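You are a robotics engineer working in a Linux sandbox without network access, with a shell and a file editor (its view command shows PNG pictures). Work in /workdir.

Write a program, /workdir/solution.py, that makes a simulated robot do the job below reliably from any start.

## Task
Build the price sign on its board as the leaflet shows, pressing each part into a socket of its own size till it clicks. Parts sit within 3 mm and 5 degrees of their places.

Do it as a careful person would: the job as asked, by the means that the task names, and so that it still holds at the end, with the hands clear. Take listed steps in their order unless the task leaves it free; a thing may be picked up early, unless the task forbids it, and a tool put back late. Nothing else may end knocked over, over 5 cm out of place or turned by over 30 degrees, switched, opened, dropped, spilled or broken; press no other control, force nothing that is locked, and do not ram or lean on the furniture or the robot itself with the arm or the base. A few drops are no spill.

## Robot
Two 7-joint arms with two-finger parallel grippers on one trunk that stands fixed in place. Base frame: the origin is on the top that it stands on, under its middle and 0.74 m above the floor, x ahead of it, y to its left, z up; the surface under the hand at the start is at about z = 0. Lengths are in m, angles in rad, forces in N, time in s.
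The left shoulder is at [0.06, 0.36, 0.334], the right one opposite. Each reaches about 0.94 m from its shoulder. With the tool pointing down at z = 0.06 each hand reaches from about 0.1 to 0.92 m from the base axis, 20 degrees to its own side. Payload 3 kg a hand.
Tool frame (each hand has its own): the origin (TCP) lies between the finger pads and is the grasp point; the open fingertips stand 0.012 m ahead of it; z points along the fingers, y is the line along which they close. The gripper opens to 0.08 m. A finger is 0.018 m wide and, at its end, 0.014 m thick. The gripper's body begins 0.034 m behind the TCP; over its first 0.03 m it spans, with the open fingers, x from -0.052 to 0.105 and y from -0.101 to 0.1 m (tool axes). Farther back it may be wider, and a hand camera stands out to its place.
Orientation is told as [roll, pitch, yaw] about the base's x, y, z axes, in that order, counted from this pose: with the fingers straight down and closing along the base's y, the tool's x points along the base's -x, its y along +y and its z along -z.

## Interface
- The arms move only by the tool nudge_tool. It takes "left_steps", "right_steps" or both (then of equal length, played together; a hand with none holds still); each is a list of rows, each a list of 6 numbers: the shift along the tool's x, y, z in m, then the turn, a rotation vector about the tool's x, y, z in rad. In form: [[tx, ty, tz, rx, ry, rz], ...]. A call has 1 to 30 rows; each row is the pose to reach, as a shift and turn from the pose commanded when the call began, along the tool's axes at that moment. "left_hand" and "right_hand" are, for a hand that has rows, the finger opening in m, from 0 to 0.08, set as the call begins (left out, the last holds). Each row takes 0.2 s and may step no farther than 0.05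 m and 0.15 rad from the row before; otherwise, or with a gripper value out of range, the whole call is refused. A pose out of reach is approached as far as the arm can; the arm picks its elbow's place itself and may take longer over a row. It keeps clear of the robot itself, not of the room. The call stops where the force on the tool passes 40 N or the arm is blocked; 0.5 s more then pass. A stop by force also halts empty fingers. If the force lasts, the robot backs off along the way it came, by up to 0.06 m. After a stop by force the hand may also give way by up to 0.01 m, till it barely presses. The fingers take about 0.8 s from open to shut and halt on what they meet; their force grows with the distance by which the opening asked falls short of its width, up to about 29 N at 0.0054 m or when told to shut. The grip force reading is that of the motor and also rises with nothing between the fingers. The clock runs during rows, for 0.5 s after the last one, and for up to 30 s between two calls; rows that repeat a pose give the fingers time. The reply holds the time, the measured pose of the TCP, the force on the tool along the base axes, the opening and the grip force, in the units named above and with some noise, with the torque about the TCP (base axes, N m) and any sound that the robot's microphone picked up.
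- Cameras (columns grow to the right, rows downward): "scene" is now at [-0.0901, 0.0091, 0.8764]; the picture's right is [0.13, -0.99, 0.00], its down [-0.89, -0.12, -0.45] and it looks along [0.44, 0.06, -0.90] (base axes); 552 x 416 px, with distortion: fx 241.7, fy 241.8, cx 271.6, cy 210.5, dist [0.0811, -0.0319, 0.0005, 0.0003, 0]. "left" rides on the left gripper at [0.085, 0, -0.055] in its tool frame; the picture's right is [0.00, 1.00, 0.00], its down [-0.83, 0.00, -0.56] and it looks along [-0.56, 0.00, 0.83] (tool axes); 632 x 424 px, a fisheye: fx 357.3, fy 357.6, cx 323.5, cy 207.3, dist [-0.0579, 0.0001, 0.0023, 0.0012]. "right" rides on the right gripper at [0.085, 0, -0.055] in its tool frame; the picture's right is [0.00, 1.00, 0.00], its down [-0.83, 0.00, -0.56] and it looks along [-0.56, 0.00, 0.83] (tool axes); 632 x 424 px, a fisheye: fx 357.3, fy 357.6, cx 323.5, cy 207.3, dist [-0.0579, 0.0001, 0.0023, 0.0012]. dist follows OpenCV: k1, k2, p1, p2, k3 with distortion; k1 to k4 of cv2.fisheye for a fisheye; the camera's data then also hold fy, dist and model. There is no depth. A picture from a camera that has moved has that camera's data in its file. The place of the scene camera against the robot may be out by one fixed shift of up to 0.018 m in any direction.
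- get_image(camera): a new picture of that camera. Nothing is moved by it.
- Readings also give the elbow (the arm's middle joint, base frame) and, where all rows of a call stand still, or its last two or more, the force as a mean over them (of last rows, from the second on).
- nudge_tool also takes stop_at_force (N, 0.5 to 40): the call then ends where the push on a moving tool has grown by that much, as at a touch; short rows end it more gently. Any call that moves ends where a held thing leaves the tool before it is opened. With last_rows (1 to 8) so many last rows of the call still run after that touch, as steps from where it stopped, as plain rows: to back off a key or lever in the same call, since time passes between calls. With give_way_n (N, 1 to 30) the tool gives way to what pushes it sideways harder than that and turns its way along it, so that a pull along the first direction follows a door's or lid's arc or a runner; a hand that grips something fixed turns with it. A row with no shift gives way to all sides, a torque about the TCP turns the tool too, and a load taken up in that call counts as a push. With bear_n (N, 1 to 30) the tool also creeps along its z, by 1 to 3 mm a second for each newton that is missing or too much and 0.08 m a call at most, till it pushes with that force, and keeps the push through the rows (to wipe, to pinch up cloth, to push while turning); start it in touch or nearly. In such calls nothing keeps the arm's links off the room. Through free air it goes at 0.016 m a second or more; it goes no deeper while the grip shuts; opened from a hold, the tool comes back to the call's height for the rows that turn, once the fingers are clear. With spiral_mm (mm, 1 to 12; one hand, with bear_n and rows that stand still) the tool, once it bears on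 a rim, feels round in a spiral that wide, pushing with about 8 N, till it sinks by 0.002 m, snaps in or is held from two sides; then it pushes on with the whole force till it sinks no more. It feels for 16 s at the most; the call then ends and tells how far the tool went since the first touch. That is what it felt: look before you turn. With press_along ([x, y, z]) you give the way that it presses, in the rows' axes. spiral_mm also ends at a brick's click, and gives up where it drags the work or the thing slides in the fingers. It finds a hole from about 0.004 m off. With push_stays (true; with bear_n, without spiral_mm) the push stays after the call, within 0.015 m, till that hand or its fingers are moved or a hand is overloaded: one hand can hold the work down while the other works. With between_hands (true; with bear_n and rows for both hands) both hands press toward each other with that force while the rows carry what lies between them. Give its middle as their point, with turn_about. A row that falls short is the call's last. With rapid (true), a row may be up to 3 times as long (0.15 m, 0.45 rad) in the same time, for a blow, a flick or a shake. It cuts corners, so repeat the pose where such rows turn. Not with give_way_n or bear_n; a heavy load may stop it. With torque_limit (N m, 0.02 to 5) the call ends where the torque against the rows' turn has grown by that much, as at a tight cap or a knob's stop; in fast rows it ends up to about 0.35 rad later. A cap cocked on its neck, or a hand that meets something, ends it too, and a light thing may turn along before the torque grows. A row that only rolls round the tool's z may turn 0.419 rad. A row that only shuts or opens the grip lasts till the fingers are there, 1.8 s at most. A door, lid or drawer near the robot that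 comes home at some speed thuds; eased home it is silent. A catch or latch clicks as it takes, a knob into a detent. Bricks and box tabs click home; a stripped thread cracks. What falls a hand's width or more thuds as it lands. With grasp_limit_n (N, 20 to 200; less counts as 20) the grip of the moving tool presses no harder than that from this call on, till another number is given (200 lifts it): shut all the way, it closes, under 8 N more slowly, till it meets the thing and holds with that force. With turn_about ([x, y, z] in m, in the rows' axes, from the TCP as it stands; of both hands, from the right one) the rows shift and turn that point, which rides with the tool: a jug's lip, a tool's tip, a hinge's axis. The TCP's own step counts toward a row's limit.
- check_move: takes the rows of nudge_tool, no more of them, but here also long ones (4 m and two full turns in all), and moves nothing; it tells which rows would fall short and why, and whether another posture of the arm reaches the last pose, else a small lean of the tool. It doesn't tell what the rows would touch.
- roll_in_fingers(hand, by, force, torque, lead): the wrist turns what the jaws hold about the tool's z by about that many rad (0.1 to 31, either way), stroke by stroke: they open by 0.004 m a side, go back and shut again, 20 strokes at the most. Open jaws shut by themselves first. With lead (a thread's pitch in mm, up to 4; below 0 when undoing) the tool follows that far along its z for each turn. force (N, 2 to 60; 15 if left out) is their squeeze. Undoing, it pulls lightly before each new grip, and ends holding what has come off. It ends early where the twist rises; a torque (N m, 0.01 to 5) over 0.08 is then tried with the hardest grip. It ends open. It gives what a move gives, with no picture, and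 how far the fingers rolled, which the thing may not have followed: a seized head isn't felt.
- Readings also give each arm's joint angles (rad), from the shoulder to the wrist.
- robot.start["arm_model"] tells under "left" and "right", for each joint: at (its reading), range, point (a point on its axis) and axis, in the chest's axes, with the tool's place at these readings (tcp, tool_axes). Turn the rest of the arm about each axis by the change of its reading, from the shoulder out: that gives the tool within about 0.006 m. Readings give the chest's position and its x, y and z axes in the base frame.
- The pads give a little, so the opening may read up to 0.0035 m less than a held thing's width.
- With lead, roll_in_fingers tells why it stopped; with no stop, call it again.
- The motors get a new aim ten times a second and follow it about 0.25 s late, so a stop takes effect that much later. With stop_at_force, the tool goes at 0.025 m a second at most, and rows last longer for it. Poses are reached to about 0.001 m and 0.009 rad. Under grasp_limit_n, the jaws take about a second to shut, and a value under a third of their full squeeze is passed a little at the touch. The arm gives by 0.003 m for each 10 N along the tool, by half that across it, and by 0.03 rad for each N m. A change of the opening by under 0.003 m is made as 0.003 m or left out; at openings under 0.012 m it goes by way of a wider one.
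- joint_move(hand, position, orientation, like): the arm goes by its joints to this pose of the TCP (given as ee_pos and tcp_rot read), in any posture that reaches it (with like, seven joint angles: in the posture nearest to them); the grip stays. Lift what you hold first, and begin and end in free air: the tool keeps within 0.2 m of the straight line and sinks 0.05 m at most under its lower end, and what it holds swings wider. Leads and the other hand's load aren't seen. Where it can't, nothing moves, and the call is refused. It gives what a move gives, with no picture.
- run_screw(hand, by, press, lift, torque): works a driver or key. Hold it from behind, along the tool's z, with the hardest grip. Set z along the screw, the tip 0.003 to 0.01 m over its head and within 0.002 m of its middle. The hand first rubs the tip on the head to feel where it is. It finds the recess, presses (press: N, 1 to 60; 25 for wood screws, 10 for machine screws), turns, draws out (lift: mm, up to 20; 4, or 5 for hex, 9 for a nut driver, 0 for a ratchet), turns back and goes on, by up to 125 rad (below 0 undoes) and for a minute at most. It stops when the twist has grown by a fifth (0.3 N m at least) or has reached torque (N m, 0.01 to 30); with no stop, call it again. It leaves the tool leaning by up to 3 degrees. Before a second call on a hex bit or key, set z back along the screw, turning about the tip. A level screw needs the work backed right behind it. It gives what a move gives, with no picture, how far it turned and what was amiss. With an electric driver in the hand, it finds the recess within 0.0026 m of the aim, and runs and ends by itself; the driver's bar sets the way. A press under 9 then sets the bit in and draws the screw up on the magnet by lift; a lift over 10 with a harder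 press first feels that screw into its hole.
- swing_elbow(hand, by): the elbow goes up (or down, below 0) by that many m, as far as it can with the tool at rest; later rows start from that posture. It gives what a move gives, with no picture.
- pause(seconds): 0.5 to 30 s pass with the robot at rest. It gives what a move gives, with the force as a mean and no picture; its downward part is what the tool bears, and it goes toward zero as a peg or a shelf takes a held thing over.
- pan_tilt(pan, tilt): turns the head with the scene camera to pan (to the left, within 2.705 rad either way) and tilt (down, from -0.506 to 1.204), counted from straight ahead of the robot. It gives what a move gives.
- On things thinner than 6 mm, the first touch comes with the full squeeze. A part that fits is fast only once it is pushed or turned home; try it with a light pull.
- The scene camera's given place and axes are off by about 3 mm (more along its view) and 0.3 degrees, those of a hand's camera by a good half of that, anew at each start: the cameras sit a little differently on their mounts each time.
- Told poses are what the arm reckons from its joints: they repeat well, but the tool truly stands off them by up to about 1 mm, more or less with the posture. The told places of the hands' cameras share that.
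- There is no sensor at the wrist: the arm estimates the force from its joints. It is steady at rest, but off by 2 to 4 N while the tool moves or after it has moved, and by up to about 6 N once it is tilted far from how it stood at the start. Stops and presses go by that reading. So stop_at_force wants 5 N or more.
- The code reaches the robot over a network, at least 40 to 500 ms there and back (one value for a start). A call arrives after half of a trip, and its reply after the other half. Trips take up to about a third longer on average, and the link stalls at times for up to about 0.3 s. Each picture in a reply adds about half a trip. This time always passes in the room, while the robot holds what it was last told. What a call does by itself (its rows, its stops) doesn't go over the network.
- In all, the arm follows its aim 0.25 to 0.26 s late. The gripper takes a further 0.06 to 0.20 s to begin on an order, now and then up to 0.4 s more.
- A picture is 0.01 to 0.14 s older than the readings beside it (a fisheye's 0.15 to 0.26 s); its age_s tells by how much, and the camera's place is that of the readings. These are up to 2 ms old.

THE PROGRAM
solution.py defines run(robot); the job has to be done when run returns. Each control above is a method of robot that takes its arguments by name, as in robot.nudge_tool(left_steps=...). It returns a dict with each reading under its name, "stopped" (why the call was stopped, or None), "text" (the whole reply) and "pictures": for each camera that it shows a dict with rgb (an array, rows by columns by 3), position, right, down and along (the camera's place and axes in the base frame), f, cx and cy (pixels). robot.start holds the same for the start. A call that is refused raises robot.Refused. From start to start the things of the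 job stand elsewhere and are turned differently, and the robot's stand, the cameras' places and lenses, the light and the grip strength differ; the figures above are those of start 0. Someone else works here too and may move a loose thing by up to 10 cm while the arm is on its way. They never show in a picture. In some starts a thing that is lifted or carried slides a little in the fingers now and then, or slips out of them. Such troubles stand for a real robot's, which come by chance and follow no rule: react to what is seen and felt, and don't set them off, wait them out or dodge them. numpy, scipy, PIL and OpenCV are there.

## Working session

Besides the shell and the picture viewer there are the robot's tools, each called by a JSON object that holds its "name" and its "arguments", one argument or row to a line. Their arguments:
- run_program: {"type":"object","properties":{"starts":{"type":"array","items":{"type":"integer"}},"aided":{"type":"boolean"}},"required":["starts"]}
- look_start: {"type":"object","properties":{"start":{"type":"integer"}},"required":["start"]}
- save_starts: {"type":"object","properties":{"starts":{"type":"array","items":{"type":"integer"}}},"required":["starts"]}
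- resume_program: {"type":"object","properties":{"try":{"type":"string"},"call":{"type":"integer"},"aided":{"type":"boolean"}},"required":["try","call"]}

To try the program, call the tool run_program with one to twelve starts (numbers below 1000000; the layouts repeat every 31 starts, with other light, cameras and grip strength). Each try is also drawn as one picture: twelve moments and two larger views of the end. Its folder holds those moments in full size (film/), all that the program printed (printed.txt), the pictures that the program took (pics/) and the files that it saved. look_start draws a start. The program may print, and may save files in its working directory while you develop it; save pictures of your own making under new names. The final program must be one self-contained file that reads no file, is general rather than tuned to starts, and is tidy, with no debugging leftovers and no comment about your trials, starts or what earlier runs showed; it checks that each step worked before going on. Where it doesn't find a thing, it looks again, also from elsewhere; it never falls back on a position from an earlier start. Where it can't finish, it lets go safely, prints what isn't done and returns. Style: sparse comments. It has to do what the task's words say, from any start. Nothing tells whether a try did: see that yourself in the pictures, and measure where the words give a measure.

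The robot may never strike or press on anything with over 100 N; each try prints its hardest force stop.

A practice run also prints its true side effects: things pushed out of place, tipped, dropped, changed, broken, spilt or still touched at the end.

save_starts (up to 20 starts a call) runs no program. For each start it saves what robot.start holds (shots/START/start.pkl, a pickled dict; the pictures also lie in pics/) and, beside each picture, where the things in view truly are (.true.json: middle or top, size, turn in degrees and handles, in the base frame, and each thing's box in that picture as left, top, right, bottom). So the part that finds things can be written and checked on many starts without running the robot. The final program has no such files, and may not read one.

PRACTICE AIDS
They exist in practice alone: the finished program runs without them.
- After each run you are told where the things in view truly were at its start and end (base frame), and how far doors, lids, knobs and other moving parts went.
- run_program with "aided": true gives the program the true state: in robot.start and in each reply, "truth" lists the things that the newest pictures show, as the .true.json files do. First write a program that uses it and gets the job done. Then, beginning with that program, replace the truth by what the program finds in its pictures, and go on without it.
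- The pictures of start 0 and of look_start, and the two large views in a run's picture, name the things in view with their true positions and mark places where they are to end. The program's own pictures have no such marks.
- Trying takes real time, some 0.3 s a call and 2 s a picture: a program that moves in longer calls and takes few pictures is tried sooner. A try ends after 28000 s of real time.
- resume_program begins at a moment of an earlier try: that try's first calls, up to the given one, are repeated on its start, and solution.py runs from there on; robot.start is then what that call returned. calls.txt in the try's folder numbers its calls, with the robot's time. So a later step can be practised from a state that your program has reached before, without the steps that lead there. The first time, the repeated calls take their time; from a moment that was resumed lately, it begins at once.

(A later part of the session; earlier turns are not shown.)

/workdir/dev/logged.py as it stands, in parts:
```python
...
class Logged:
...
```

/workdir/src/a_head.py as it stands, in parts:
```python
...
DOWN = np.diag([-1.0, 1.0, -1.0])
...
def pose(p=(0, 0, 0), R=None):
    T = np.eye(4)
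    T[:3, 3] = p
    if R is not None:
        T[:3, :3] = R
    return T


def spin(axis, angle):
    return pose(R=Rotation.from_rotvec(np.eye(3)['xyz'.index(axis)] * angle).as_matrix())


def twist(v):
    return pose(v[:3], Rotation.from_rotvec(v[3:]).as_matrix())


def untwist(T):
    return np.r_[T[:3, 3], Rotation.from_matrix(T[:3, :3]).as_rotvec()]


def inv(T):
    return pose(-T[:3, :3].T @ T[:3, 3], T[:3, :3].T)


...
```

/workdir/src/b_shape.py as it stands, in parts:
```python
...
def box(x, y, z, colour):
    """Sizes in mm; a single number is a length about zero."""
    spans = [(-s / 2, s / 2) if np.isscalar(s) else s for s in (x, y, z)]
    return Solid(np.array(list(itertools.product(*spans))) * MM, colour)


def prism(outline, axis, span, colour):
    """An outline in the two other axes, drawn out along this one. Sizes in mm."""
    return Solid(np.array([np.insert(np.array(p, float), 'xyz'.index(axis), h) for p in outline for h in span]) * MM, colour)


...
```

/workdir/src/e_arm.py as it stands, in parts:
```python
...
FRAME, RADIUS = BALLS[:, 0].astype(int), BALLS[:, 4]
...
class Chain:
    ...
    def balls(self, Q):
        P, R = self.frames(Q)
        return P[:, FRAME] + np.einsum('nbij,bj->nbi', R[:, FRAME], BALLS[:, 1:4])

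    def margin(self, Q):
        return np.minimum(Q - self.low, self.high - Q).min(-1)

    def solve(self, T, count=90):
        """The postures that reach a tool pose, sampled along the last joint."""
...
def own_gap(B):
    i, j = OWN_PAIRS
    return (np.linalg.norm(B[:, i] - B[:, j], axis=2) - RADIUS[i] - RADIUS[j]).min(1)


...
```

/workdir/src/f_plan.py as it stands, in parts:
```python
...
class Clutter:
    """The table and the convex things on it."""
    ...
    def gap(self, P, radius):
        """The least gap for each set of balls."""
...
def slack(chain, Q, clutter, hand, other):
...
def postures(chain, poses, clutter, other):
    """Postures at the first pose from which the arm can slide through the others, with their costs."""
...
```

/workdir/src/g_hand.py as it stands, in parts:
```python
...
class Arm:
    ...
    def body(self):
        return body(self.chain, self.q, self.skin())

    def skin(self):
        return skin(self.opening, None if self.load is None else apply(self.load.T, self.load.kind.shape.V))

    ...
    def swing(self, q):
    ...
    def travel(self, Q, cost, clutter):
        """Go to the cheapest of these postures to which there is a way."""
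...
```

```bash
cd /workdir && cat src/f_plan.py src/g_hand.py dev/probe1.py dev/logged.py dev/common.py dev/build.sh
```

```text
# ---------------------------------------------------------------- keeping clear

def skin(opening, load=None):
    """Small balls on the hand's surface, as rows of x, y, z, radius in the tool frame. Each radius holds a margin."""
    rows = [(s * x, y, z, 16) for x, z in ((13, -46), (20, -62), (20, -88)) for s in (-1, 1) for y in np.linspace(-90, 90, 8)]
    rows += [(-45, y, z, 11) for y in (-7, 7) for z in (-41, -59)] + [(50, 0, -76, 14)]
    rows += [(x, y, z, 11) for y in (-9, 9) for x, z in ((90, -47), (97, -60), (82, -65), (79, -55))]
    tip = [(x, y, 10.5, 3) for x in (-7.5, 0, 7.5) for y in (1.5, 7, 12.5)] + [(x, y, z, 3.5) for x in (-7.5, 7.5) for y, z in (
        (1.5, 3), (13, 3), (14, -5), (19, -13), (24.5, -22))]
    rows += [(x, s * (opening / MM / 2 + y), z, r) for s in (-1, 1) for x, y, z, r in tip]
    rows = np.array(rows) * MM
    return rows if load is None else np.vstack([rows, np.c_[load, np.full(len(load), 2 * MM)]])


class Clutter:
    """The table and the convex things on it."""

    def __init__(self, solids):
        self.groups = []
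        for group in ([s for s in solids if s.V[:, 2].max() < 0.07], [s for s in solids if s.V[:, 2].max() >= 0.07]):
            if group:
                n = max(len(s.d) for s in group)
                planes = np.float32([np.resize(np.c_[s.N, s.d], (n, 4)) for s in group]).transpose(2, 1, 0)
                self.groups.append((planes.reshape(4, -1), n, max(s.V[:, 2].max() for s in group)))

    def gap(self, P, radius):
        """The least gap for each set of balls."""
        gap = P[..., 2] - radius
        for planes, n, top in self.groups:
            near = P[..., 2] - radius < top + 0.03
            d = (np.float32(P[near]) @ planes[:3] + planes[3]).reshape(-1, n, planes.shape[1] // n).max(1).min(1)
            gap[near] = np.minimum(gap[near], d - np.broadcast_to(radius, near.shape)[near])
        return gap.min(-1)

    def hand_gap(self, poses, balls):
        poses = np.asarray(poses)
        return self.gap(balls[:, :3] @ poses[:, :3, :3].transpose(0, 2, 1) + poses[:, None, :3, 3], balls[:, 3])


def line(A, B, step=6 * MM):
    move = untwist(inv(A) @ B)
    n = int(max(np.linalg.norm(move[:3]) / step, np.linalg.norm(move[3:]) / 0.1)) + 1
    return [A @ twist(move * i / n) for i in range(n + 1)]


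Body = namedtuple('Body', 'links hand')


def body(chain, q, hand):
    return Body(np.c_[chain.balls(q)[0], RADIUS][~IN_HAND], np.c_[apply(chain.tool(q), hand[:, :3]), hand[:, 3]])


def link_slack(chain, Q, clutter, other):
    """Clearance beyond the wanted margins: of the links from things, and of the arm from itself and the other."""
    B, links = chain.balls(Q), (FRAME > 1) & ~IN_HAND
    slack = np.minimum(own_gap(B) - 0.018, clutter.gap(B[:, links], RADIUS[links]) - 0.02)
    if other is not None:
        slack = np.minimum(slack, gaps_between(B[:, FRAME > 1], RADIUS[FRAME > 1], other.links) - 0.02)
        slack = np.minimum(slack, gaps_between(B[:, links], RADIUS[links], other.hand) - 0.02)
    return slack


def slack(chain, Q, clutter, hand, other):
    P, R = chain.frames(Q)
    H = hand[:, :3] @ R[:, 8].transpose(0, 2, 1) + P[:, 8:]
    gap = clutter.gap(H, hand[:, 3])
    near = np.linalg.norm(P[:, 8] - other.hand[:, :3].mean(0), axis=1) < 0.3
    if near.any():
        gap[near] = np.minimum(gap[near], gaps_between(H[near], hand[:, 3], other.hand))
    return np.minimum(link_slack(chain, Q, clutter, other), gap - 0.015)


def effort(A, B):
    d = abs(np.asarray(A) - B)
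    return d.max(-1) + 0.25 * np.linalg.norm(d, axis=-1)


def route(chain, a, b, room, tries):
    """Postures leading from a to b on straight lines in joint space, or None. room(Q) is the slack."""
    ends = np.array([a, b])
    at_ends = np.minimum(room(ends), 0.005) - 0.002

    def free(Q):
        need = (at_ends + 0.025 * np.linalg.norm(Q[:, None] - ends, axis=2)).min(1)
        return room(Q) > np.minimum(need, 0)

    def clear(p, q):
        Q = np.linspace(p, q, int(abs(q - p).max() / 0.025) + 3)
        return free(Q[::6]).all() and free(Q).all()

    if clear(a, b):
        return [b]
    rng = np.random.default_rng(tries)
    V = a + rng.uniform(0, 1, (tries, 1)) * (b - a) + rng.normal(0, 1, (tries, 7)) * rng.uniform(0.1, 0.9, (tries, 1))
    V = V[chain.margin(V) > 0.06]
    V = V[room(V) > 0.005] if len(V) else V
    after_a, before_b = [], []
    for v in V[np.argsort(effort(V, a) + effort(V, b))]:
        first, second = clear(a, v), clear(v, b)
        if first and second:
            return [v, b]
        after_a += [v] * int(first)
        before_b += [v] * int(second)
    pairs = sorted(itertools.product(after_a, before_b), key=lambda p: effort(a, p[0]) + effort(*p) + effort(p[1], b))
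    return next(([u, v, b] for u, v in pairs[:tries // 3] if clear(u, v)), None)


def legs(chain, a, b):
    """Split a move so that the tool neither strays nor sinks more than the robot allows."""
    P = chain.frames(np.linspace(a, b, 21))[0][:, 8]
    strays = np.linalg.norm(P - np.linspace(P[0], P[-1], 21), axis=1).max()
    if strays < 0.16 and min(P[0, 2], P[-1, 2]) - P[:, 2].min() < 0.035:
        return [b]
    return legs(chain, a, (a + b) / 2) + legs(chain, (a + b) / 2, b)


def strain(chain, Q):
    """How awkward these postures are."""
    return 0.1 / np.maximum(chain.margin(Q), 0.01) + 0.12 * (Q[:, 2] ** 2 + Q[:, 4] ** 2) + 3 * np.maximum(Q[:, 3] + 1, 0)


def postures(chain, poses, clutter, other):
    """Postures at the first pose from which the arm can slide through the others, with their costs."""
    Q = chain.solve(poses[0])
    cost, now = np.zeros(len(Q)), Q
    for i, T in enumerate(poses):
        now = chain.follow(now, T) if i else now
        keep = (chain.margin(now) > 0.06) & (now[:, 3] < -0.55) & (abs(now - Q).max(1) < 0.7)
        Q, now, cost = Q[keep], now[keep], cost[keep]
        if not len(Q):
            break
        room = link_slack(chain, now, clutter, other)
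        cost = np.maximum(cost, strain(chain, now) + 25 * np.maximum(0.02 - room, 0))
        Q, now, cost = (x[room > -0.008] for x in (Q, now, cost))
    return Q, cost


# ---------------------------------------------------------------- moving an arm

class Trouble(Exception):
    """A step didn't work; the job can go on from the state as it is."""


class Arm:
    def __init__(self, robot, side):
        self.robot, self.side, self.chain = robot, side, Chain(side)
        self.load = None
        self.read(robot.start)
        self.aim = self.T
        self.mount = LENS
        self.other = None

    def read(self, reply):
        s = self.side
        self.T = pose(reply[s + '_ee_pos'], Rotation.from_euler('xyz', reply[s + '_tcp_rot']).as_matrix() @ DOWN)
        self.q = self.chain.convert(reply[s + '_joint angles'])
        self.opening, self.force = reply[s + '_gripper_width'], np.array(reply[s + '_force'])

    def call(self, name, **arguments):
        reply = getattr(self.robot, name)(**arguments)
        self.read(reply)
        self.other.read(reply)
        if reply['stopped'] or np.linalg.norm(self.T[:3, 3] - self.aim[:3, 3]) > 4 * MM:
            self.aim = self.T
        return reply

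    def body(self):
        return body(self.chain, self.q, self.skin())

    def skin(self):
        return skin(self.opening, None if self.load is None else apply(self.load.T, self.load.kind.shape.V))

    def solids(self):
        return [s.moved(self.T) for s in fingers(self.opening) + PALM + STALK]

    def slide(self, *poses, speed=0.12, opening=None, wait=0, **how):
        """Move the tool on straight lines through these poses."""
        path = [self.aim]
        for T in poses:
            path += line(path[-1], T, 0.2 * speed)[1:]
        path = (path[1:] or path) + path[-1:] * wait
        if opening is not None:
            how[self.side + '_hand'] = float(np.clip(opening, 0, 0.08))
        for i in range(0, len(path), 30):
            rows = [untwist(inv(self.aim) @ T).tolist() for T in path[i:i + 30]]
            self.aim = path[i:i + 30][-1]
            reply = self.call('nudge_tool', **{self.side + '_steps': rows}, **how)
            if reply['stopped']:
                break
        return reply

    def swing(self, q):
        before, self.aim = self.aim, self.chain.tool(q)
        try:
            reply = self.call('joint_move', hand=self.side, position=self.aim[:3, 3].tolist(), like=self.chain.convert(q).tolist(),
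                              orientation=Rotation.from_matrix(self.aim[:3, :3] @ DOWN).as_euler('xyz').tolist())
        except self.robot.Refused:
            self.aim = before
            return False
        return not reply['stopped']

    def path(self, goal, clutter, other, tries=300):
        hand = self.skin()
        return route(self.chain, self.q, goal, lambda Q: slack(self.chain, Q, clutter, hand, other), tries)

    def travel(self, Q, cost, clutter):
        """Go to the cheapest of these postures to which there is a way."""
        cost = cost + effort(Q, self.q) + 99 * (link_slack(self.chain, Q, clutter, self.other.body()) < -0.012)
        for attempt in range(4):
            if cost.min() > 90:
                break
            goal = Q[cost.argmin()]
            path = self.path(goal, clutter, self.other.body(), 200 + 100 * attempt)
            if path and all(self.swing(q) for via in path for q in legs(self.chain, self.q, via)):
                return True
            cost = cost + 1.5 * (effort(Q, goal) < 0.6)
        return False

    def view(self):
        return View(self.robot.get_image(camera=self.side)['pictures'][self.side], self.T @ self.mount)

    def calibrate(self, view):
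        """Find where the camera sits from the open finger pads in its picture."""
        guesses = [self.T @ pose(np.array([0.83, 0, 0.56]) * k * MM) for k in (-2, 0, 2)]
        best = max((fit(view, OPEN_PADS, T, [2 * MM] * 3 + [1e-3] * 3, reaches=(12, 8, 5, 3, 2, 2)) for T in guesses),
                   key=lambda f: f.score)
        if best.score > 0.75:
            self.mount = inv(best.T) @ view.T
            view.T = self.T @ self.mount
        return best.score > 0.75


import pickle, time
np.set_printoptions(precision=2, suppress=True, linewidth=170)
Held = namedtuple('Held', 'kind T')
COUNT = [0]
def keep(v, tag):
    pickle.dump(dict(pic=v.pic, T=v.T), open(f'v{COUNT[0]:03d}_{tag}.pkl', 'wb')); COUNT[0] += 1
    return v
def tell(tag, arm, o):
    ex = [l for l in o['text'].split('\n') if not l.startswith(('time', 'left_', 'right_', 'chest', 'head', 'left joints', 'right joints'))]
    print(f"{o['time']:.1f} {tag}: p", arm.T[:3, 3] * 1e3, 'off', untwist(inv(arm.aim) @ arm.T) * 1e3, 'F', arm.force, 'w', round(arm.opening * 1e3, 1), o[arm.side + '_finger_force'], o['stopped'], ex)
def run(robot):
    robot = Logged(robot)
    L, R = Arm(robot, 'left'), Arm(robot, 'right'); L.other, R.other = R, L
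    board = pose([0.325, 0, RIM]) @ spin('z', -np.pi / 2)
    fixed = [box((-160, 65), 100, (0, 1000), 'x'), prism([(530, 0), (700, 250), (800, 250), (800, 0)], 'y', (-1500, 1500), 'x'), box(240, 195, (-24, 12), 'x').moved(board)]
    cl = Clutter(fixed)
    def goto(arm, *poses):
        t = time.time(); Q, c = postures(arm.chain, poses, cl, None); ok = len(Q) and arm.travel(Q, c, cl)
        print('goto', arm.side, ok, arm.q, round(time.time() - t, 1)); assert ok
    def down(p, yaw=0): return pose(p) @ spin('z', yaw) @ pose(R=DOWN)
    goto(R, down([0.35, -0.4, 0.3])); goto(L, down([0.35, 0.4, 0.3]))
    for a in (L, R): print(a.calibrate(a.view()), untwist(inv(LENS) @ a.mount) * 1e3)
    def cam(arm, eye, at, tag):
        out = [postures(arm.chain, [T], cl, arm.other.body()) for T in (aimed(eye, np.array(at) - eye, [0.3, 0.2, 1]) @ spin('z', a) @ inv(LENS) for a in np.arange(0, 6.2, 0.4)) if cl.hand_gap([T], arm.skin())[0] > 0.02]
        ok = out and sum(len(o[1]) for o in out) and arm.travel(np.vstack([o[0] for o in out]), np.concatenate([o[1] for o in out]), cl)
        print('cam', tag, ok)
        if ok: keep(arm.view(), tag)
    rims = Shape(RIMS, 2 * MM, above=-3 * MM)
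    for yaw in (3.1, 1.57):
        goto(R, down([0.325, 0, 0.11], yaw))
        for k in range(1):
            v = keep(R.view(), 'board'); f = fit(v, rims, board, [3e-3] * 3 + [0.01] * 3, reaches=(10, 6, 4, 2, 2)); print('board', untwist(inv(board) @ f.T) * 1e3, round(f.score, 2), R.T[:3, 3] * 1e3)
    goto(R, down([0.35, -0.3, 0.25]))
    for kd, c, yaw, sock, off in ((0, [0.303, 0.183, 0.007], 23, 0, (0, 0)), (1, [0.382, 0.187, 0.007], 152, 0, (0.001, 0.001)), (5, [0.424, 0.275, 0.007], -74, 0, (0, 0))):
        kind = KINDS[kd]
        goto(L, down(np.array(c) + [-0.0, 0, 0.1])); v = keep(L.view(), 'look')
        lie = lambda a: pose(c) @ spin('z', np.radians(yaw + a)) @ spin('x', np.pi / 2) @ pose([0, 0, -0.009])
        f = max((fit(v, kind.shape, lie(a), [3e-3, 3e-3, 3e-4, 1e-4, 1e-4, 0.05], frame=pose(c), reaches=(12, 8, 5, 3, 2)) for a in (0, 90, 180, 270)), key=lambda f: f.score)
        print('look', f.score, apply(f.T, kind.middle) * 1e3)
        GA = aimed([0, 0.014 - kind.width / 2, -0.004], [0, -1, 0], [0, 0, -1]); back = pose([0, 0, -0.05])
        goto(L, f.T @ GA @ back, f.T @ GA)
        o = L.slide(opening=kind.length + 0.008); v = keep(L.view(), 'hover')
        f = fit(v, kind.shape, f.T, [3e-3, 3e-3, 3e-4, 1e-4, 1e-4, 0.05], L.solids(), frame=pose(c)); print('hover', f.score, apply(f.T, kind.middle) * 1e3)
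        tell('down', L, L.slide(f.T @ GA @ pose([0, 0, -0.015]), f.T @ GA))
        tell('shut', L, L.slide(opening=0, wait=6))
        L.load = Held(kind, inv(L.T) @ f.T)
        tell('lift', L, L.slide(shifted(L.aim, [0, 0, 0.05])))
        v = keep(L.view(), 'held'); g = fit(v, kind.shape, L.T @ L.load.T, [2e-3] * 3 + [0.05] * 3, L.solids()); print('held', g.score, g.count, untwist(inv(L.T @ L.load.T) @ g.T) * 1e3)
        W = pose([0.38, 0.1, 0.15]) @ spin('z', -0.6) @ spin('x', np.pi / 4 - 0.3); GB = aimed([0, 0, 0.021], [0, 0, -1], [1, 0, 0])
        goto(L, W @ GA); R.slide(opening=kind.waist + 0.01); goto(R, W @ GB @ pose([0, 0, -0.04]), W @ GB)
        v = keep(R.view(), 'offer'); P = L.T @ L.load.T
        g = fit(v, kind.shape, P, [2e-3] * 3 + [0.03] * 3, L.solids() + R.solids()); print('offer', g.score, g.count, untwist(inv(P) @ g.T) * 1e3, g.spread * 1e3)
        tell('reach', R, R.slide(g.T @ GB, speed=0.06))
        tell('take', R, o := R.slide(opening=0, wait=4)); tell('  giver', L, o)
        R.load = Held(kind, inv(R.T) @ g.T); L.load = None
        tell('let go', L, o := L.slide(opening=kind.foot[0] + 0.012, wait=2)); tell('  taker', R, o)
        tell('away', R, R.slide(R.aim @ pose([0, 0, -0.04])))
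        v = keep(R.view(), 'taken'); g = fit(v, kind.shape, R.T @ R.load.T, [2e-3, 3e-4, 2e-3, 0.01, 0.05, 0.01], R.solids() + L.solids()); print('taken', g.score, g.count, untwist(inv(R.T @ R.load.T) @ g.T) * 1e3, g.spread * 1e3)
        R.load = Held(kind, inv(R.T) @ g.T)
        goto(L, down([0.35, 0.35, 0.2]))
        S = board @ kind.sockets[sock]
        if (S @ GB)[0, 0] > 0.5: S = S @ spin('z', np.pi)
        goto(R, shifted(S @ inv(R.load.T), [0, 0, 0.035]), S @ inv(R.load.T))
        for h in (0.009, None):
            v = keep(R.view(), 'over'); held = kind.shape.at(R.T @ R.load.T)
            f = fit(v, rims, board, [3e-3] * 3 + [0.01] * 3, R.solids() + held); print('board', untwist(inv(board) @ f.T) * 1e3, round(f.score, 2))
            g = fit(v, kind.shape, R.T @ R.load.T, [2e-3, 3e-4, 2e-3, 0.01, 0.05, 0.01], R.solids() + [PLATE.moved(f.T)]); print('in hand', g.score, g.count, untwist(inv(R.T @ R.load.T) @ g.T) * 1e3, g.spread * 1e3)
            R.load = Held(kind, inv(R.T) @ g.T); S2 = f.T @ inv(board) @ S @ pose([*off, 0])
            if h: tell('near', R, R.slide(shifted(S2 @ inv(R.load.T), [0, 0, h]), speed=0.06))
        print('miss', untwist(inv(S2) @ R.T @ R.load.T) * 1e3)
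        for dz in (0.007, 0.004, 0.002, 0.0, -0.001, -0.002, -0.003, -0.004, -0.005, -0.006, -0.008):
            o = R.slide(shifted(S2 @ inv(R.load.T), [0, 0, dz]), wait=2); tell(f'press {dz}', R, o); print('    at', untwist(inv(S2) @ R.T @ R.load.T) * 1e3)
            if R.force[2] > 28 or o['stopped']: break
        tell('ease', R, R.slide(shifted(S2 @ inv(R.load.T), [0, 0, 0]), wait=2))
        tell('pull', R, R.slide(shifted(S2 @ inv(R.load.T), [0, 0, 0.0015]), wait=2))
        tell('ease', R, R.slide(shifted(S2 @ inv(R.load.T), [0, 0, 0]), wait=2))
        tell('open', R, R.slide(opening=kind.waist + 0.008, wait=2)); R.load = None
        tell('up', R, R.slide(shifted(R.aim, [0, 0, 0.05])))
        v = keep(R.view(), 'done'); f = fit(v, rims, board, [3e-3] * 3 + [0.01] * 3, R.solids() + kind.shape.at(S))
        g = fit(v, kind.shape, f.T @ inv(board) @ S, [1e-3, 1e-3, 3e-3, 0.05, 0.05, 0.02], R.solids() + [PLATE.moved(f.T)]); print('seat', g.score, untwist(inv(f.T @ inv(board) @ S) @ g.T) * 1e3)
        goto(R, down([0.35, -0.2, 0.2]))
    R.slide(opening=0); goto(R, down([0.3, -0.2, 0.05]))
    tell('touch', R, R.slide(down([0.27, -0.2, 0.016]), wait=2))
    for z in (0.014, 0.013, 0.012, 0.011, 0.010, 0.009): tell(f'z {z}', R, R.slide(down([0.27, -0.2, z]), wait=2))
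    R.slide(down([0.3, -0.2, 0.15]))


import pickle, time
np.set_printoptions(precision=2, suppress=True, linewidth=190)
class Logged:
    def __init__(s, robot):
        s.r, s.start, s.Refused, s.n, s.t0, s.log = robot, robot.start, robot.Refused, 0, time.time(), open('log.txt', 'w', buffering=1)
    def __getattr__(s, name):
        def call(**a):
            side = a.get('hand') or a.get('camera') or ('left' if 'left_steps' in a else 'right')
            brief = {k: (f'{len(v)} rows to {np.array(v[-1]) * 1e3}' if k.endswith('steps') else np.round(Chain(side).convert(v), 2).tolist() if k == 'like' else np.round(v, 4).tolist() if k in ('position', 'orientation') else v) for k, v in a.items()}
            try: o = getattr(s.r, name)(**a)
            except s.Refused as e:
                print('REFUSED', name, brief, e, file=s.log); raise
            s.n += 1
            ex = [l for l in o['text'].split('\n') if not l.startswith(('time', 'left_', 'right_', 'chest', 'head', 'left joints', 'right joints', 'taken'))]
            more = '' if 'time' not in o or side == 'scene' else f"t={o['time']:.1f} p={np.array(o[side + '_ee_pos']) * 1e3} q={Chain(side).convert(o[side + '_joint angles'])} F={o[side + '_force']} w={o[side + '_gripper_width']} g={o[side + '_finger_force']}"
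            print(s.n, f'[{time.time() - s.t0:.0f}]', name, brief, '->', more, o['stopped'] or '', *ex, file=s.log)
            return o
        return call
import pickle,sys,glob,json,time
def use(*names):
    exec(compile(''.join(open(f'/workdir/src/{n}.py').read() for n in names),'src','exec'),globals())
import os
use(*sorted(f[:-3] for f in os.listdir('/workdir/src') if f.endswith('.py')))
np.set_printoptions(precision=2,suppress=True,linewidth=170)
def toolpose(o,side): return pose(o[side+'_ee_pos'],Rotation.from_euler('xyz',o[side+'_tcp_rot']).as_matrix()@DOWN)
def snapview(f):
    o=pickle.load(open(f,'rb')); side=list(o['pictures'])[0]; return View(o['pictures'][side]),o,side
def overlay(v,items,s=3,pad=25,gamma=0.6,whole=False):
    pts=[]
    for shape,T,others in items:
        P,n,c=outline(v,shape,T,others); pts.append(v.project(apply(T,P)))
    pts=np.vstack(pts); lo=np.maximum(pts.min(0)-pad,0).astype(int); hi=np.minimum(pts.max(0)+pad,v.size).astype(int)
    if whole: lo,hi=np.array([0,0]),v.size
    im=(255*(v.rgb[lo[1]:hi[1],lo[0]:hi[0]]/255)**gamma).astype(np.uint8); im=cv2.resize(im,None,fx=s,fy=s,interpolation=cv2.INTER_CUBIC)
    for p in pts: cv2.circle(im,tuple((((p-lo+0.5)*s-0.5)*16).astype(int)),16,(255,255,0),-1,cv2.LINE_AA,4)
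    return im
from mont import mont
#!/bin/sh
cd /workdir; cat src/*.py "$@" > solution.py
```

```bash
cd /workdir && ls runs/ runs/01*; cat runs/010*/log.txt | cut -c1-420; cat dev/t.py dev/balls.py dev/mont.py
```

```text
runs/:
002_start1
004_start3
005_start3
006_start3
007_start3
008_start3
009_start3
010_start3

runs/010_start3:
calls.txt
film
film.png
log.txt
pics
printed.txt
solution.py
v000_board.pkl
v001_board.pkl
1 [1] joint_move {'hand': 'right', 'position': [0.35, -0.4, 0.3], 'like': [-0.1, -0.82, -0.04, -2.87, -0.03, 2.05, -0.11], 'orientation': [-0.0, 0.0, 0.0]} -> t=1.3 p=[ 350.2 -399.8  300. ] q=[-0.1  -0.82 -0.04 -2.87 -0.03  2.05 -0.11] F=[0.4, 0.8, 0.3] w=0.0799 g=0.2 
2 [4] joint_move {'hand': 'left', 'position': [0.35, 0.4, 0.3], 'like': [-0.09, -0.84, 0.22, -2.86, 0.18, 2.03, -0.02], 'orientation': [0.0, 0.0, -0.0]} -> t=3.8 p=[349.7 400.1 300.1] q=[-0.07 -0.83  0.21 -2.86  0.17  2.03 -0.01] F=[0.4, -1.1, 0.8] w=0.0799 g=0.1 
3 [5] get_image {'camera': 'left'} ->  
4 [7] get_image {'camera': 'right'} ->  
5 [9] joint_move {'hand': 'right', 'position': [0.325, 0.0, 0.11], 'like': [-0.4, 0.54, 1.23, -2.51, -0.92, 2.49, -1.53], 'orientation': [0.0, 0.0, 3.1]} -> t=7.9 p=[324.8   0.6 110. ] q=[-0.4   0.53  1.22 -2.51 -0.9   2.5  -1.54] F=[1.8, -0.5, 0.0] w=0.0799 g=0.1 
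6 [11] get_image {'camera': 'right'} ->  
7 [14] joint_move {'hand': 'right', 'position': [0.325, 0.0, 0.11], 'like': [0.42, 0.17, 0.49, -2.57, -0.19, 2.72, -0.5], 'orientation': [0.0, 0.0, 1.57]} -> t=10.7 p=[325.1  -0.2 109.9] q=[ 0.41  0.17  0.5  -2.57 -0.2   2.71 -0.49] F=[0.4, 0.3, 0.1] w=0.0799 g=0.0 
8 [15] get_image {'camera': 'right'} ->  
9 [18] joint_move {'hand': 'right', 'position': [0.35, -0.3, 0.25], 'like': [-0.14, -0.76, 0.39, -2.94, 0.33, 2.19, -0.05], 'orientation': [0.0, 0.0, -0.0]} -> t=13.6 p=[ 350.  -299.6  249.8] q=[-0.12 -0.76  0.36 -2.94  0.31  2.2  -0.04] F=[1.6, 0.7, 0.8] w=0.0799 g=0.1 
REFUSED joint_move {'hand': 'left', 'position': [0.303, 0.183, 0.107], 'like': [-1.77, -0.65, 1.48, -2.93, 1.22, 2.44, -1.43], 'orientation': [-0.0, 0.0, -0.0]} it found no way there; nothing moved
10 [20] joint_move {'hand': 'left', 'position': [0.5006, 0.3533, 0.2054], 'like': [0.62, 0.02, -0.8, -2.4, 0.58, 2.07, -0.96], 'orientation': [0.5462, -0.0658, 0.3792]} -> t=16.3 p=[500.7 353.2 206. ] q=[ 0.48  0.02 -0.67 -2.4   0.58  2.07 -0.96] F=[0.6, -0.2, 1.2] w=0.0799 g=0.0 
11 [22] joint_move {'hand': 'left', 'position': [0.3723, 0.2992, 0.0631], 'like': [0.91, 0.44, -1.13, -2.65, 0.97, 2.16, -1.23], 'orientation': [0.4692, 0.1629, 0.1799]} -> t=17.9 p=[372.  298.8  63.4] q=[ 0.86  0.4  -1.09 -2.66  0.93  2.2  -1.21] F=[-0.3, -1.6, 0.2] w=0.0799 g=0.0 
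REFUSED joint_move {'hand': 'left', 'position': [0.303, 0.183, 0.107], 'like': [1.35, 0.86, -1.6, -2.91, 1.35, 2.25, -1.5], 'orientation': [-0.0, 0.0, 0.0]} it found no way there; nothing moved
REFUSED joint_move {'hand': 'left', 'position': [0.303, 0.183, 0.107], 'like': [1.46, 0.44, -1.79, -2.96, 1.01, 2.63, -1.3], 'orientation': [0.0, 0.0, -0.0]} it found no way there; nothing moved
REFUSED joint_move {'hand': 'left', 'position': [0.303, 0.183, 0.107], 'like': [-1.77, -0.65, 1.48, -2.93, 1.22, 2.44, -1.43], 'orientation': [-0.0, 0.0, -0.0]} it found no way there; nothing moved
from common import *
board = pose([0.325, 0, RIM]) @ spin('z', -np.pi / 2)
fixed = [box((-160, 65), 100, (0, 1000), 'x'), prism([(530, 0), (700, 250), (800, 250), (800, 0)], 'y', (-1500, 1500), 'x'), box(240, 195, (-24, 12), 'x').moved(board)]
cl = Clutter(fixed); L,R=Chain('left'),Chain('right')
q0=np.array([-0.07,-0.84,0.21,-2.87,0.18,2.04,-0.01]); other=body(R,np.array([-0.4,-0.87,0.67,-2.92,0.58,2.09,-0.24]),skin(0.08))
Q,c=postures(L,[pose([0.303,0.183,0.107],DOWN)],cl,None); c=c+effort(Q,q0); i=np.argsort(c)
for k in i[:12]: print(Q[k],c[k],own_gap(L.balls(Q[k]))*1e3,slack(L,Q[k:k+1],cl,skin(0.08),other)*1e3)
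print(route(L,q0,Q[i[0]],lambda Q:slack(L,Q,cl,skin(0.08),other),200))
from common import *
ims=[]
def draw(v,B,im,s):
    for b,r in zip(B,RADIUS):
        uv=v.project(b); d=np.linalg.norm(b-v.eye); u=unit(b-v.eye)
        if u@v.T[:3,2]<0.3 or d<r*1.3: continue
        e1=unit(np.cross(u,[0.3,0.2,1]));e2=np.cross(u,e1); a=np.linspace(0,6.283,24)[:,None]
        cv2.polylines(im,[(v.project(b+r*(e1*np.cos(a)+e2*np.sin(a)))*s).astype(np.int32)],True,(255,0,0),1)
for n in (0,12):
    s=pickle.load(open(f'shots/{n}/start.pkl','rb')); v=View(s['pictures']['scene']); im=cv2.resize(v.pic['rgb'],None,fx=1.6,fy=1.6,interpolation=cv2.INTER_CUBIC)
    for side in ('left','right'):
        c=Chain(side); q=c.convert(s[side+'_joint angles']); draw(v,c.balls(q)[0],im,1.6); print(own_gap(c.balls(q)), c.tool(q)[:3,3]-s[side+'_ee_pos'])
    ims.append(im)
mont(ims,'dev/m0.png',2,1,rot=False)
c=Chain('right')
for q in ([1.726,-1.169,-1.459,-2.887,-1.164,2.706,-1.828],[1.677,-1.119,-1.384,-2.894,-1.14,2.723,-1.717],[1.748,-1.327,-1.495,-2.869,-1.301,2.564,-1.752],[1.628,-1.028,-1.307,-2.906,-1.103,2.782,-1.609]):
    B=c.balls(np.array(q)); i,j=OWN_PAIRS; d=np.linalg.norm(B[0,i]-B[0,j],axis=1)-RADIUS[i]-RADIUS[j]; k=d.argmin(); print(d[k],BALLS[i[k]],BALLS[j[k]])
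import sys,pickle,cv2,numpy as np,glob
def load(f):
    if f.endswith('.png'): return cv2.imread(f)[:,:,::-1]
    o=pickle.load(open(f,'rb')); o=o.get('pictures',None) and list(o['pictures'].values())[0] or o
    return o['rgb']
def mont(fs,out,cols=2,s=1.0,rot=True,gamma=1.0,crop=None):
    ims=[]
    for f in fs:
        im=load(f) if isinstance(f,str) else f
        if crop: im=im[crop[1]:crop[3],crop[0]:crop[2]]
        if rot: im=im[::-1,::-1]
        im=(255*(im/255.)**gamma).astype(np.uint8)
        ims.append(cv2.resize(im,None,fx=s,fy=s,interpolation=cv2.INTER_CUBIC))
    h=max(i.shape[0] for i in ims);w=max(i.shape[1] for i in ims)
    ims=[np.pad(i,((0,h-i.shape[0]),(0,w-i.shape[1]),(0,0))) for i in ims]
    while len(ims)%cols: ims.append(ims[0]*0)
    cv2.imwrite(out,np.vstack([np.hstack(ims[i:i+cols]) for i in range(0,len(ims),cols)])[:,:,::-1])
```

View /workdir/start0/pics/000_scene.png

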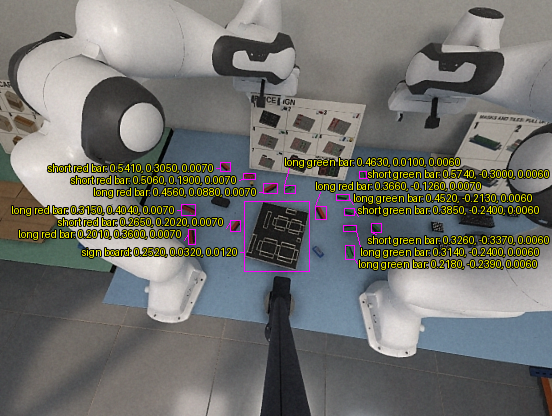

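```bash
cd /workdir && grep -h -i "refus" runs/*/printed.txt runs/*/calls.txt | cut -c1-300 | sort | uniq -c | head -20
cat > dev/probe2.py <<'EOF'

def run(robot):
    robot = Logged(robot)
    L, R = Arm(robot, 'left'), Arm(robot, 'right'); L.other, R.other = R, L
    fixed = [box((-160, 80), 100, (0, 1000), 'x'), prism([(500, 0), (670, 250), (800, 250), (800, 0)], 'y', (-1500, 1500), 'x'), box((-100, 800), 3000, (0, 45), 'x')]
    cl = Clutter(fixed)
    def goto(arm, *poses):
        Q, c = postures(arm.chain, poses, cl, None); return len(Q) and arm.travel(Q, c, cl)
    def down(p, yaw=0): return pose(p) @ spin('z', yaw) @ pose(R=DOWN)
    goto(R, down([0.4, -0.5, 0.3])); goto(L, down([0.4, 0.4, 0.3]))
    goto(L, down([0.34, 0.16, 0.107]))
    for p in ([0.32, 0.17, 0.107], [0.303, 0.183, 0.107], [0.28, 0.2, 0.107], [0.25, 0.22, 0.107]):
        for yaw in (0, 1.5, -1.5):
            o = robot.check_move(left_steps=[untwist(inv(L.aim) @ down(p, yaw)).tolist()]); print(p, yaw, o['text'])
    rng = np.random.default_rng(0); out = []
    for arm in (L, R):
        c = arm.chain; n = 0
        while n < 30:
            a, r = c.sign * rng.uniform(-1.3, 1.2), rng.uniform(0.18, 0.34)
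            T = pose(c.base + [r * np.cos(a), r * np.sin(a), rng.uniform(0.09, 0.13)]) @ twist(np.r_[0, 0, 0, rng.normal(0, 0.2, 2), 0]) @ down([0, 0, 0], rng.uniform(-3.14, 3.14))
            Q = c.solve(T)
            if not len(Q): continue
            Q = Q[(c.margin(Q) > 0.03) & (Q[:, 3] < -2.75) & (abs(Q[:, 2]) < 2.0)]
            if not len(Q): continue
            Q = Q[(own_gap(c.balls(Q)) > -0.005) & (cl.gap(c.balls(Q)[:, FRAME > 1], RADIUS[FRAME > 1]) > 0.01)]
            if not len(Q): continue
            q = Q[rng.integers(len(Q))]; pre = q + [0, 0, 0, 0.3, 0, 0, 0]
            if slack(c, pre[None], cl, arm.skin(), arm.other.body())[0] < 0 or cl.gap(c.balls(np.linspace(pre, q, 6))[:, FRAME > 1], RADIUS[FRAME > 1]).min() < 0.005: continue
            if not arm.travel(pre[None], np.zeros(1), cl): print('no pre', pre); continue
            n += 1; q0 = arm.q
            ck = robot.check_move(**{arm.side + '_steps': [untwist(inv(arm.aim) @ T).tolist()]})['text']
            ok = arm.swing(q); print(arm.side, int(ok), q, 'got', arm.q if ok else '', 'gap', round(own_gap(c.balls(q))[0] * 1e3), 'r', round(r, 3), ck[:200].replace('\n', ' '))
            out.append((arm.side, ok, q, arm.q, q0)); pickle.dump(out, open('out.pkl', 'wb'))
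            if ok: arm.swing(pre)
        goto(arm, down([0.4, 0.5 * c.sign, 0.3]))
EOF
dev/build.sh dev/logged.py dev/probe2.py
```

```text
      1 REFUSED it found no way there; nothing moved
      1 REFUSED it found no way there; nothing moved 0.2459709644317627
      1 REFUSED it found no way there; nothing moved 0.25278759002685547
      1 REFUSED it found no way there; nothing moved 0.253739595413208
      1 REFUSED it found no way there; nothing moved 0.25591254234313965
      1 REFUSED it found no way there; nothing moved 0.2591264247894287
      1 REFUSED it found no way there; nothing moved 0.2596704959869385
      1 REFUSED it found no way there; nothing moved 0.26381969451904297
      1 REFUSED it found no way there; nothing moved 0.26866602897644043
      1 REFUSED it found no way there; nothing moved 0.26894044876098633
      1 REFUSED it found no way there; nothing moved 0.2731640338897705
      1 REFUSED it found no way there; nothing moved 0.27585721015930176
      1 REFUSED it found no way there; nothing moved 0.2767765522003174
      1 REFUSED it found no way there; nothing moved 0.277418851852417
      1 REFUSED it found no way there; nothing moved 0.27991271018981934
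      1 REFUSED it found no way there; nothing moved 0.28360724449157715
      1 REFUSED it found no way there; nothing moved 0.2867558002471924
      1 REFUSED it found no way there; nothing moved 0.2893531322479248
      1 REFUSED it found no way there; nothing moved 0.2910580635070801
```

{"name": "run_program", "arguments": {
  "starts": [3],
  "aided": true
}}

```text
start 3: the program ran to its end; ended at 555 s after 302 calls; force stops 0; side effects: none; picture: runs/011_start3/film.png
truly, at the start (base frame, m): sign board middle [0.325, 0.0, 0.012], turned -90.0 degrees; short red bar middle [0.15, 0.197, 0.007], turned -42.0 degrees; short red bar middle [0.319, 0.316, 0.007], turned -122.0 degrees; short red bar middle [0.303, 0.183, 0.007], turned 23.0 degrees; long red bar middle [0.487, 0.026, 0.007], turned 0.0 degrees; long red bar middle [0.562, 0.274, 0.007], turned -69.0 degrees; long red bar middle [0.435, 0.34, 0.007], turned -58.0 degrees; long red bar middle [0.382, 0.187, 0.007], turned 152.0 degrees; short green bar middle [0.463, -0.042, 0.006], turned -167.0 degrees; short green bar middle [0.316, -0.158, 0.006], turned -161.0 degrees; short green bar middle [0.415, -0.349, 0.006], turned -83.0 degrees; long green bar middle [0.18, -0.174, 0.006], turned 103.0 degrees; long green bar middle [0.49, -0.113, 0.006], turned 78.0 degrees; long green bar middle [0.313, -0.291, 0.006], turned -32.0 degrees; long green bar middle [0.368, -0.212, 0.006], turned -79.0 degrees; yellow dot middle [0.424, 0.275, 0.007], turned -74.0 degrees
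truly, at the end (base frame, m): sign board middle [0.325, 0.0, 0.012], turned -90.0 degrees; short red bar middle [0.15, 0.197, 0.007], turned -42.0 degrees; short red bar middle [0.319, 0.316, 0.007], turned -122.0 degrees; short red bar middle [0.303, 0.183, 0.007], turned 23.0 degrees; long red bar middle [0.487, 0.026, 0.007], turned 0.0 degrees; long red bar middle [0.562, 0.274, 0.007], turned -69.0 degrees; long red bar middle [0.435, 0.34, 0.007], turned -58.0 degrees; long red bar middle [0.382, 0.187, 0.007], turned 152.0 degrees; short green bar middle [0.463, -0.042, 0.006], turned -167.0 degrees; short green bar middle [0.316, -0.158, 0.006], turned -161.0 degrees; short green bar middle [0.415, -0.349, 0.006], turned -83.0 degrees; long green bar middle [0.18, -0.174, 0.006], turned 103.0 degrees; long green bar middle [0.49, -0.113, 0.006], turned 78.0 degrees; long green bar middle [0.313, -0.291, 0.006], turned -32.0 degrees; long green bar middle [0.368, -0.212, 0.006], turned -79.0 degrees; yellow dot middle [0.424, 0.275, 0.007], turned -74.0 degrees
21 -1.59 -2.77  2.28  3.66 -1.01] got [ 1.84 -0.23 -1.57 -2.78  2.25  3.66 -0.98] gap 57 r 0.258 every row is in reach
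right 0 [-0.96  1.05  1.58 -2.82 -1.27  1.86 -2.62] got  gap 11 r 0.288 every row is in reach
right 0 [ 1.59  0.39 -1.83 -2.89 -2.48  3.64  1.56] got  gap 5 r 0.182 right hand would fall short: row 1 (row 1: the arm would meet the robot's body; short by 0.006 m and 0.017 rad; another posture of the arm reaches the last pose)
right 1 [ 1.04  0.17 -0.85 -2.81 -2.01  3.62 -1.85] got [ 0.94  0.15 -0.75 -2.81 -2.04  3.59 -1.82] gap 33 r 0.272 every row is in reach
right 1 [-1.96  0.25  1.67 -2.82 -0.38  2.4  -2.43] got [-1.93  0.3   1.63 -2.81 -0.46  2.38 -2.37] gap 78 r 0.291 every row is in reach
right 1 [-0.81  0.69  1.62 -2.76  1.89  3.65  1.43] got [-0.81  0.62  1.62 -2.75  1.95  3.6   1.4 ] gap 82 r 0.311 every row is in reach
right 1 [-0.75 -0.22  0.85 -2.9  -2.53  3.45 -1.01] got [-0.76 -0.23  0.83 -2.91 -2.48  3.45 -1.08] gap 11 r 0.217 every row is in reach
right 1 [-1.66  0.38  1.5  -2.79  2.72  3.31 -0.82] got [-1.68  0.39  1.57 -2.81  2.58  3.31 -0.62] gap 19 r 0.248 every row is in reach
right 1 [ 0.22 -0.35 -1.33 -2.96 -0.11  2.77 -2.1 ] got [ 0.21 -0.35 -1.33 -2.96 -0.12  2.77 -2.1 ] gap 49 r 0.312 every row is in reach
right 1 [-2.11 -0.35  1.32 -2.78 -2.21  3.49 -0.05] got [-2.1  -0.36  1.31 -2.79 -2.16  3.5  -0.1 ] gap 51 r 0.291 every row is in reach
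right 1 [-0.24 -0.53 -1.22 -2.98 -0.47  2.58 -3.07] got [-0.24 -0.54 -1.24 -2.98 -0.49  2.58 -3.06] gap 40 r 0.295 every row is in reach
right 1 [-2.61  0.62  1.61 -2.86 -0.8   2.5   1.5 ] got [-2.62  0.6   1.62 -2.86 -0.78  2.52  1.48] gap 32 r 0.322 every row is in reach
right 1 [ 2.45 -0.29 -1.43 -2.78  2.36  3.43  1.05] got [ 2.44 -0.3  -1.42 -2.79  2.33  3.43  1.07] gap 42 r 0.272 every row is in reach
right 1 [-1.71  0.51  1.81 -2.94  1.93  3.46 -3.13] got [-1.7   0.57  1.8  -2.96  1.83  3.51 -3.04] gap 25 r 0.254 every row is in reach
right 1 [-2.35 -0.44  1.23 -2.91  1.12  2.25 -1.98] got [-2.27 -0.37  1.14 -2.92  1.07  2.32 -1.94] gap 68 r 0.287 every row is in reach
right 1 [-1.11  0.46  1.65 -2.8   2.68  3.58 -1.33] got [-1.11  0.5   1.68 -2.82  2.59  3.59 -1.22] gap 22 r 0.205 every row is in reach
right 1 [-0.29 -0.1   0.21 -2.92  0.4   2.8  -2.94] got [-0.33 -0.1   0.26 -2.92  0.41  2.8  -2.95] gap 128 r 0.33 every row is in reach
right 1 [ 2.09  0.17 -1.72 -2.87  2.55  3.35 -0.95] got [ 2.12  0.16 -1.75 -2.88  2.54  3.35 -0.94] gap 9 r 0.242 every row is in reach
```

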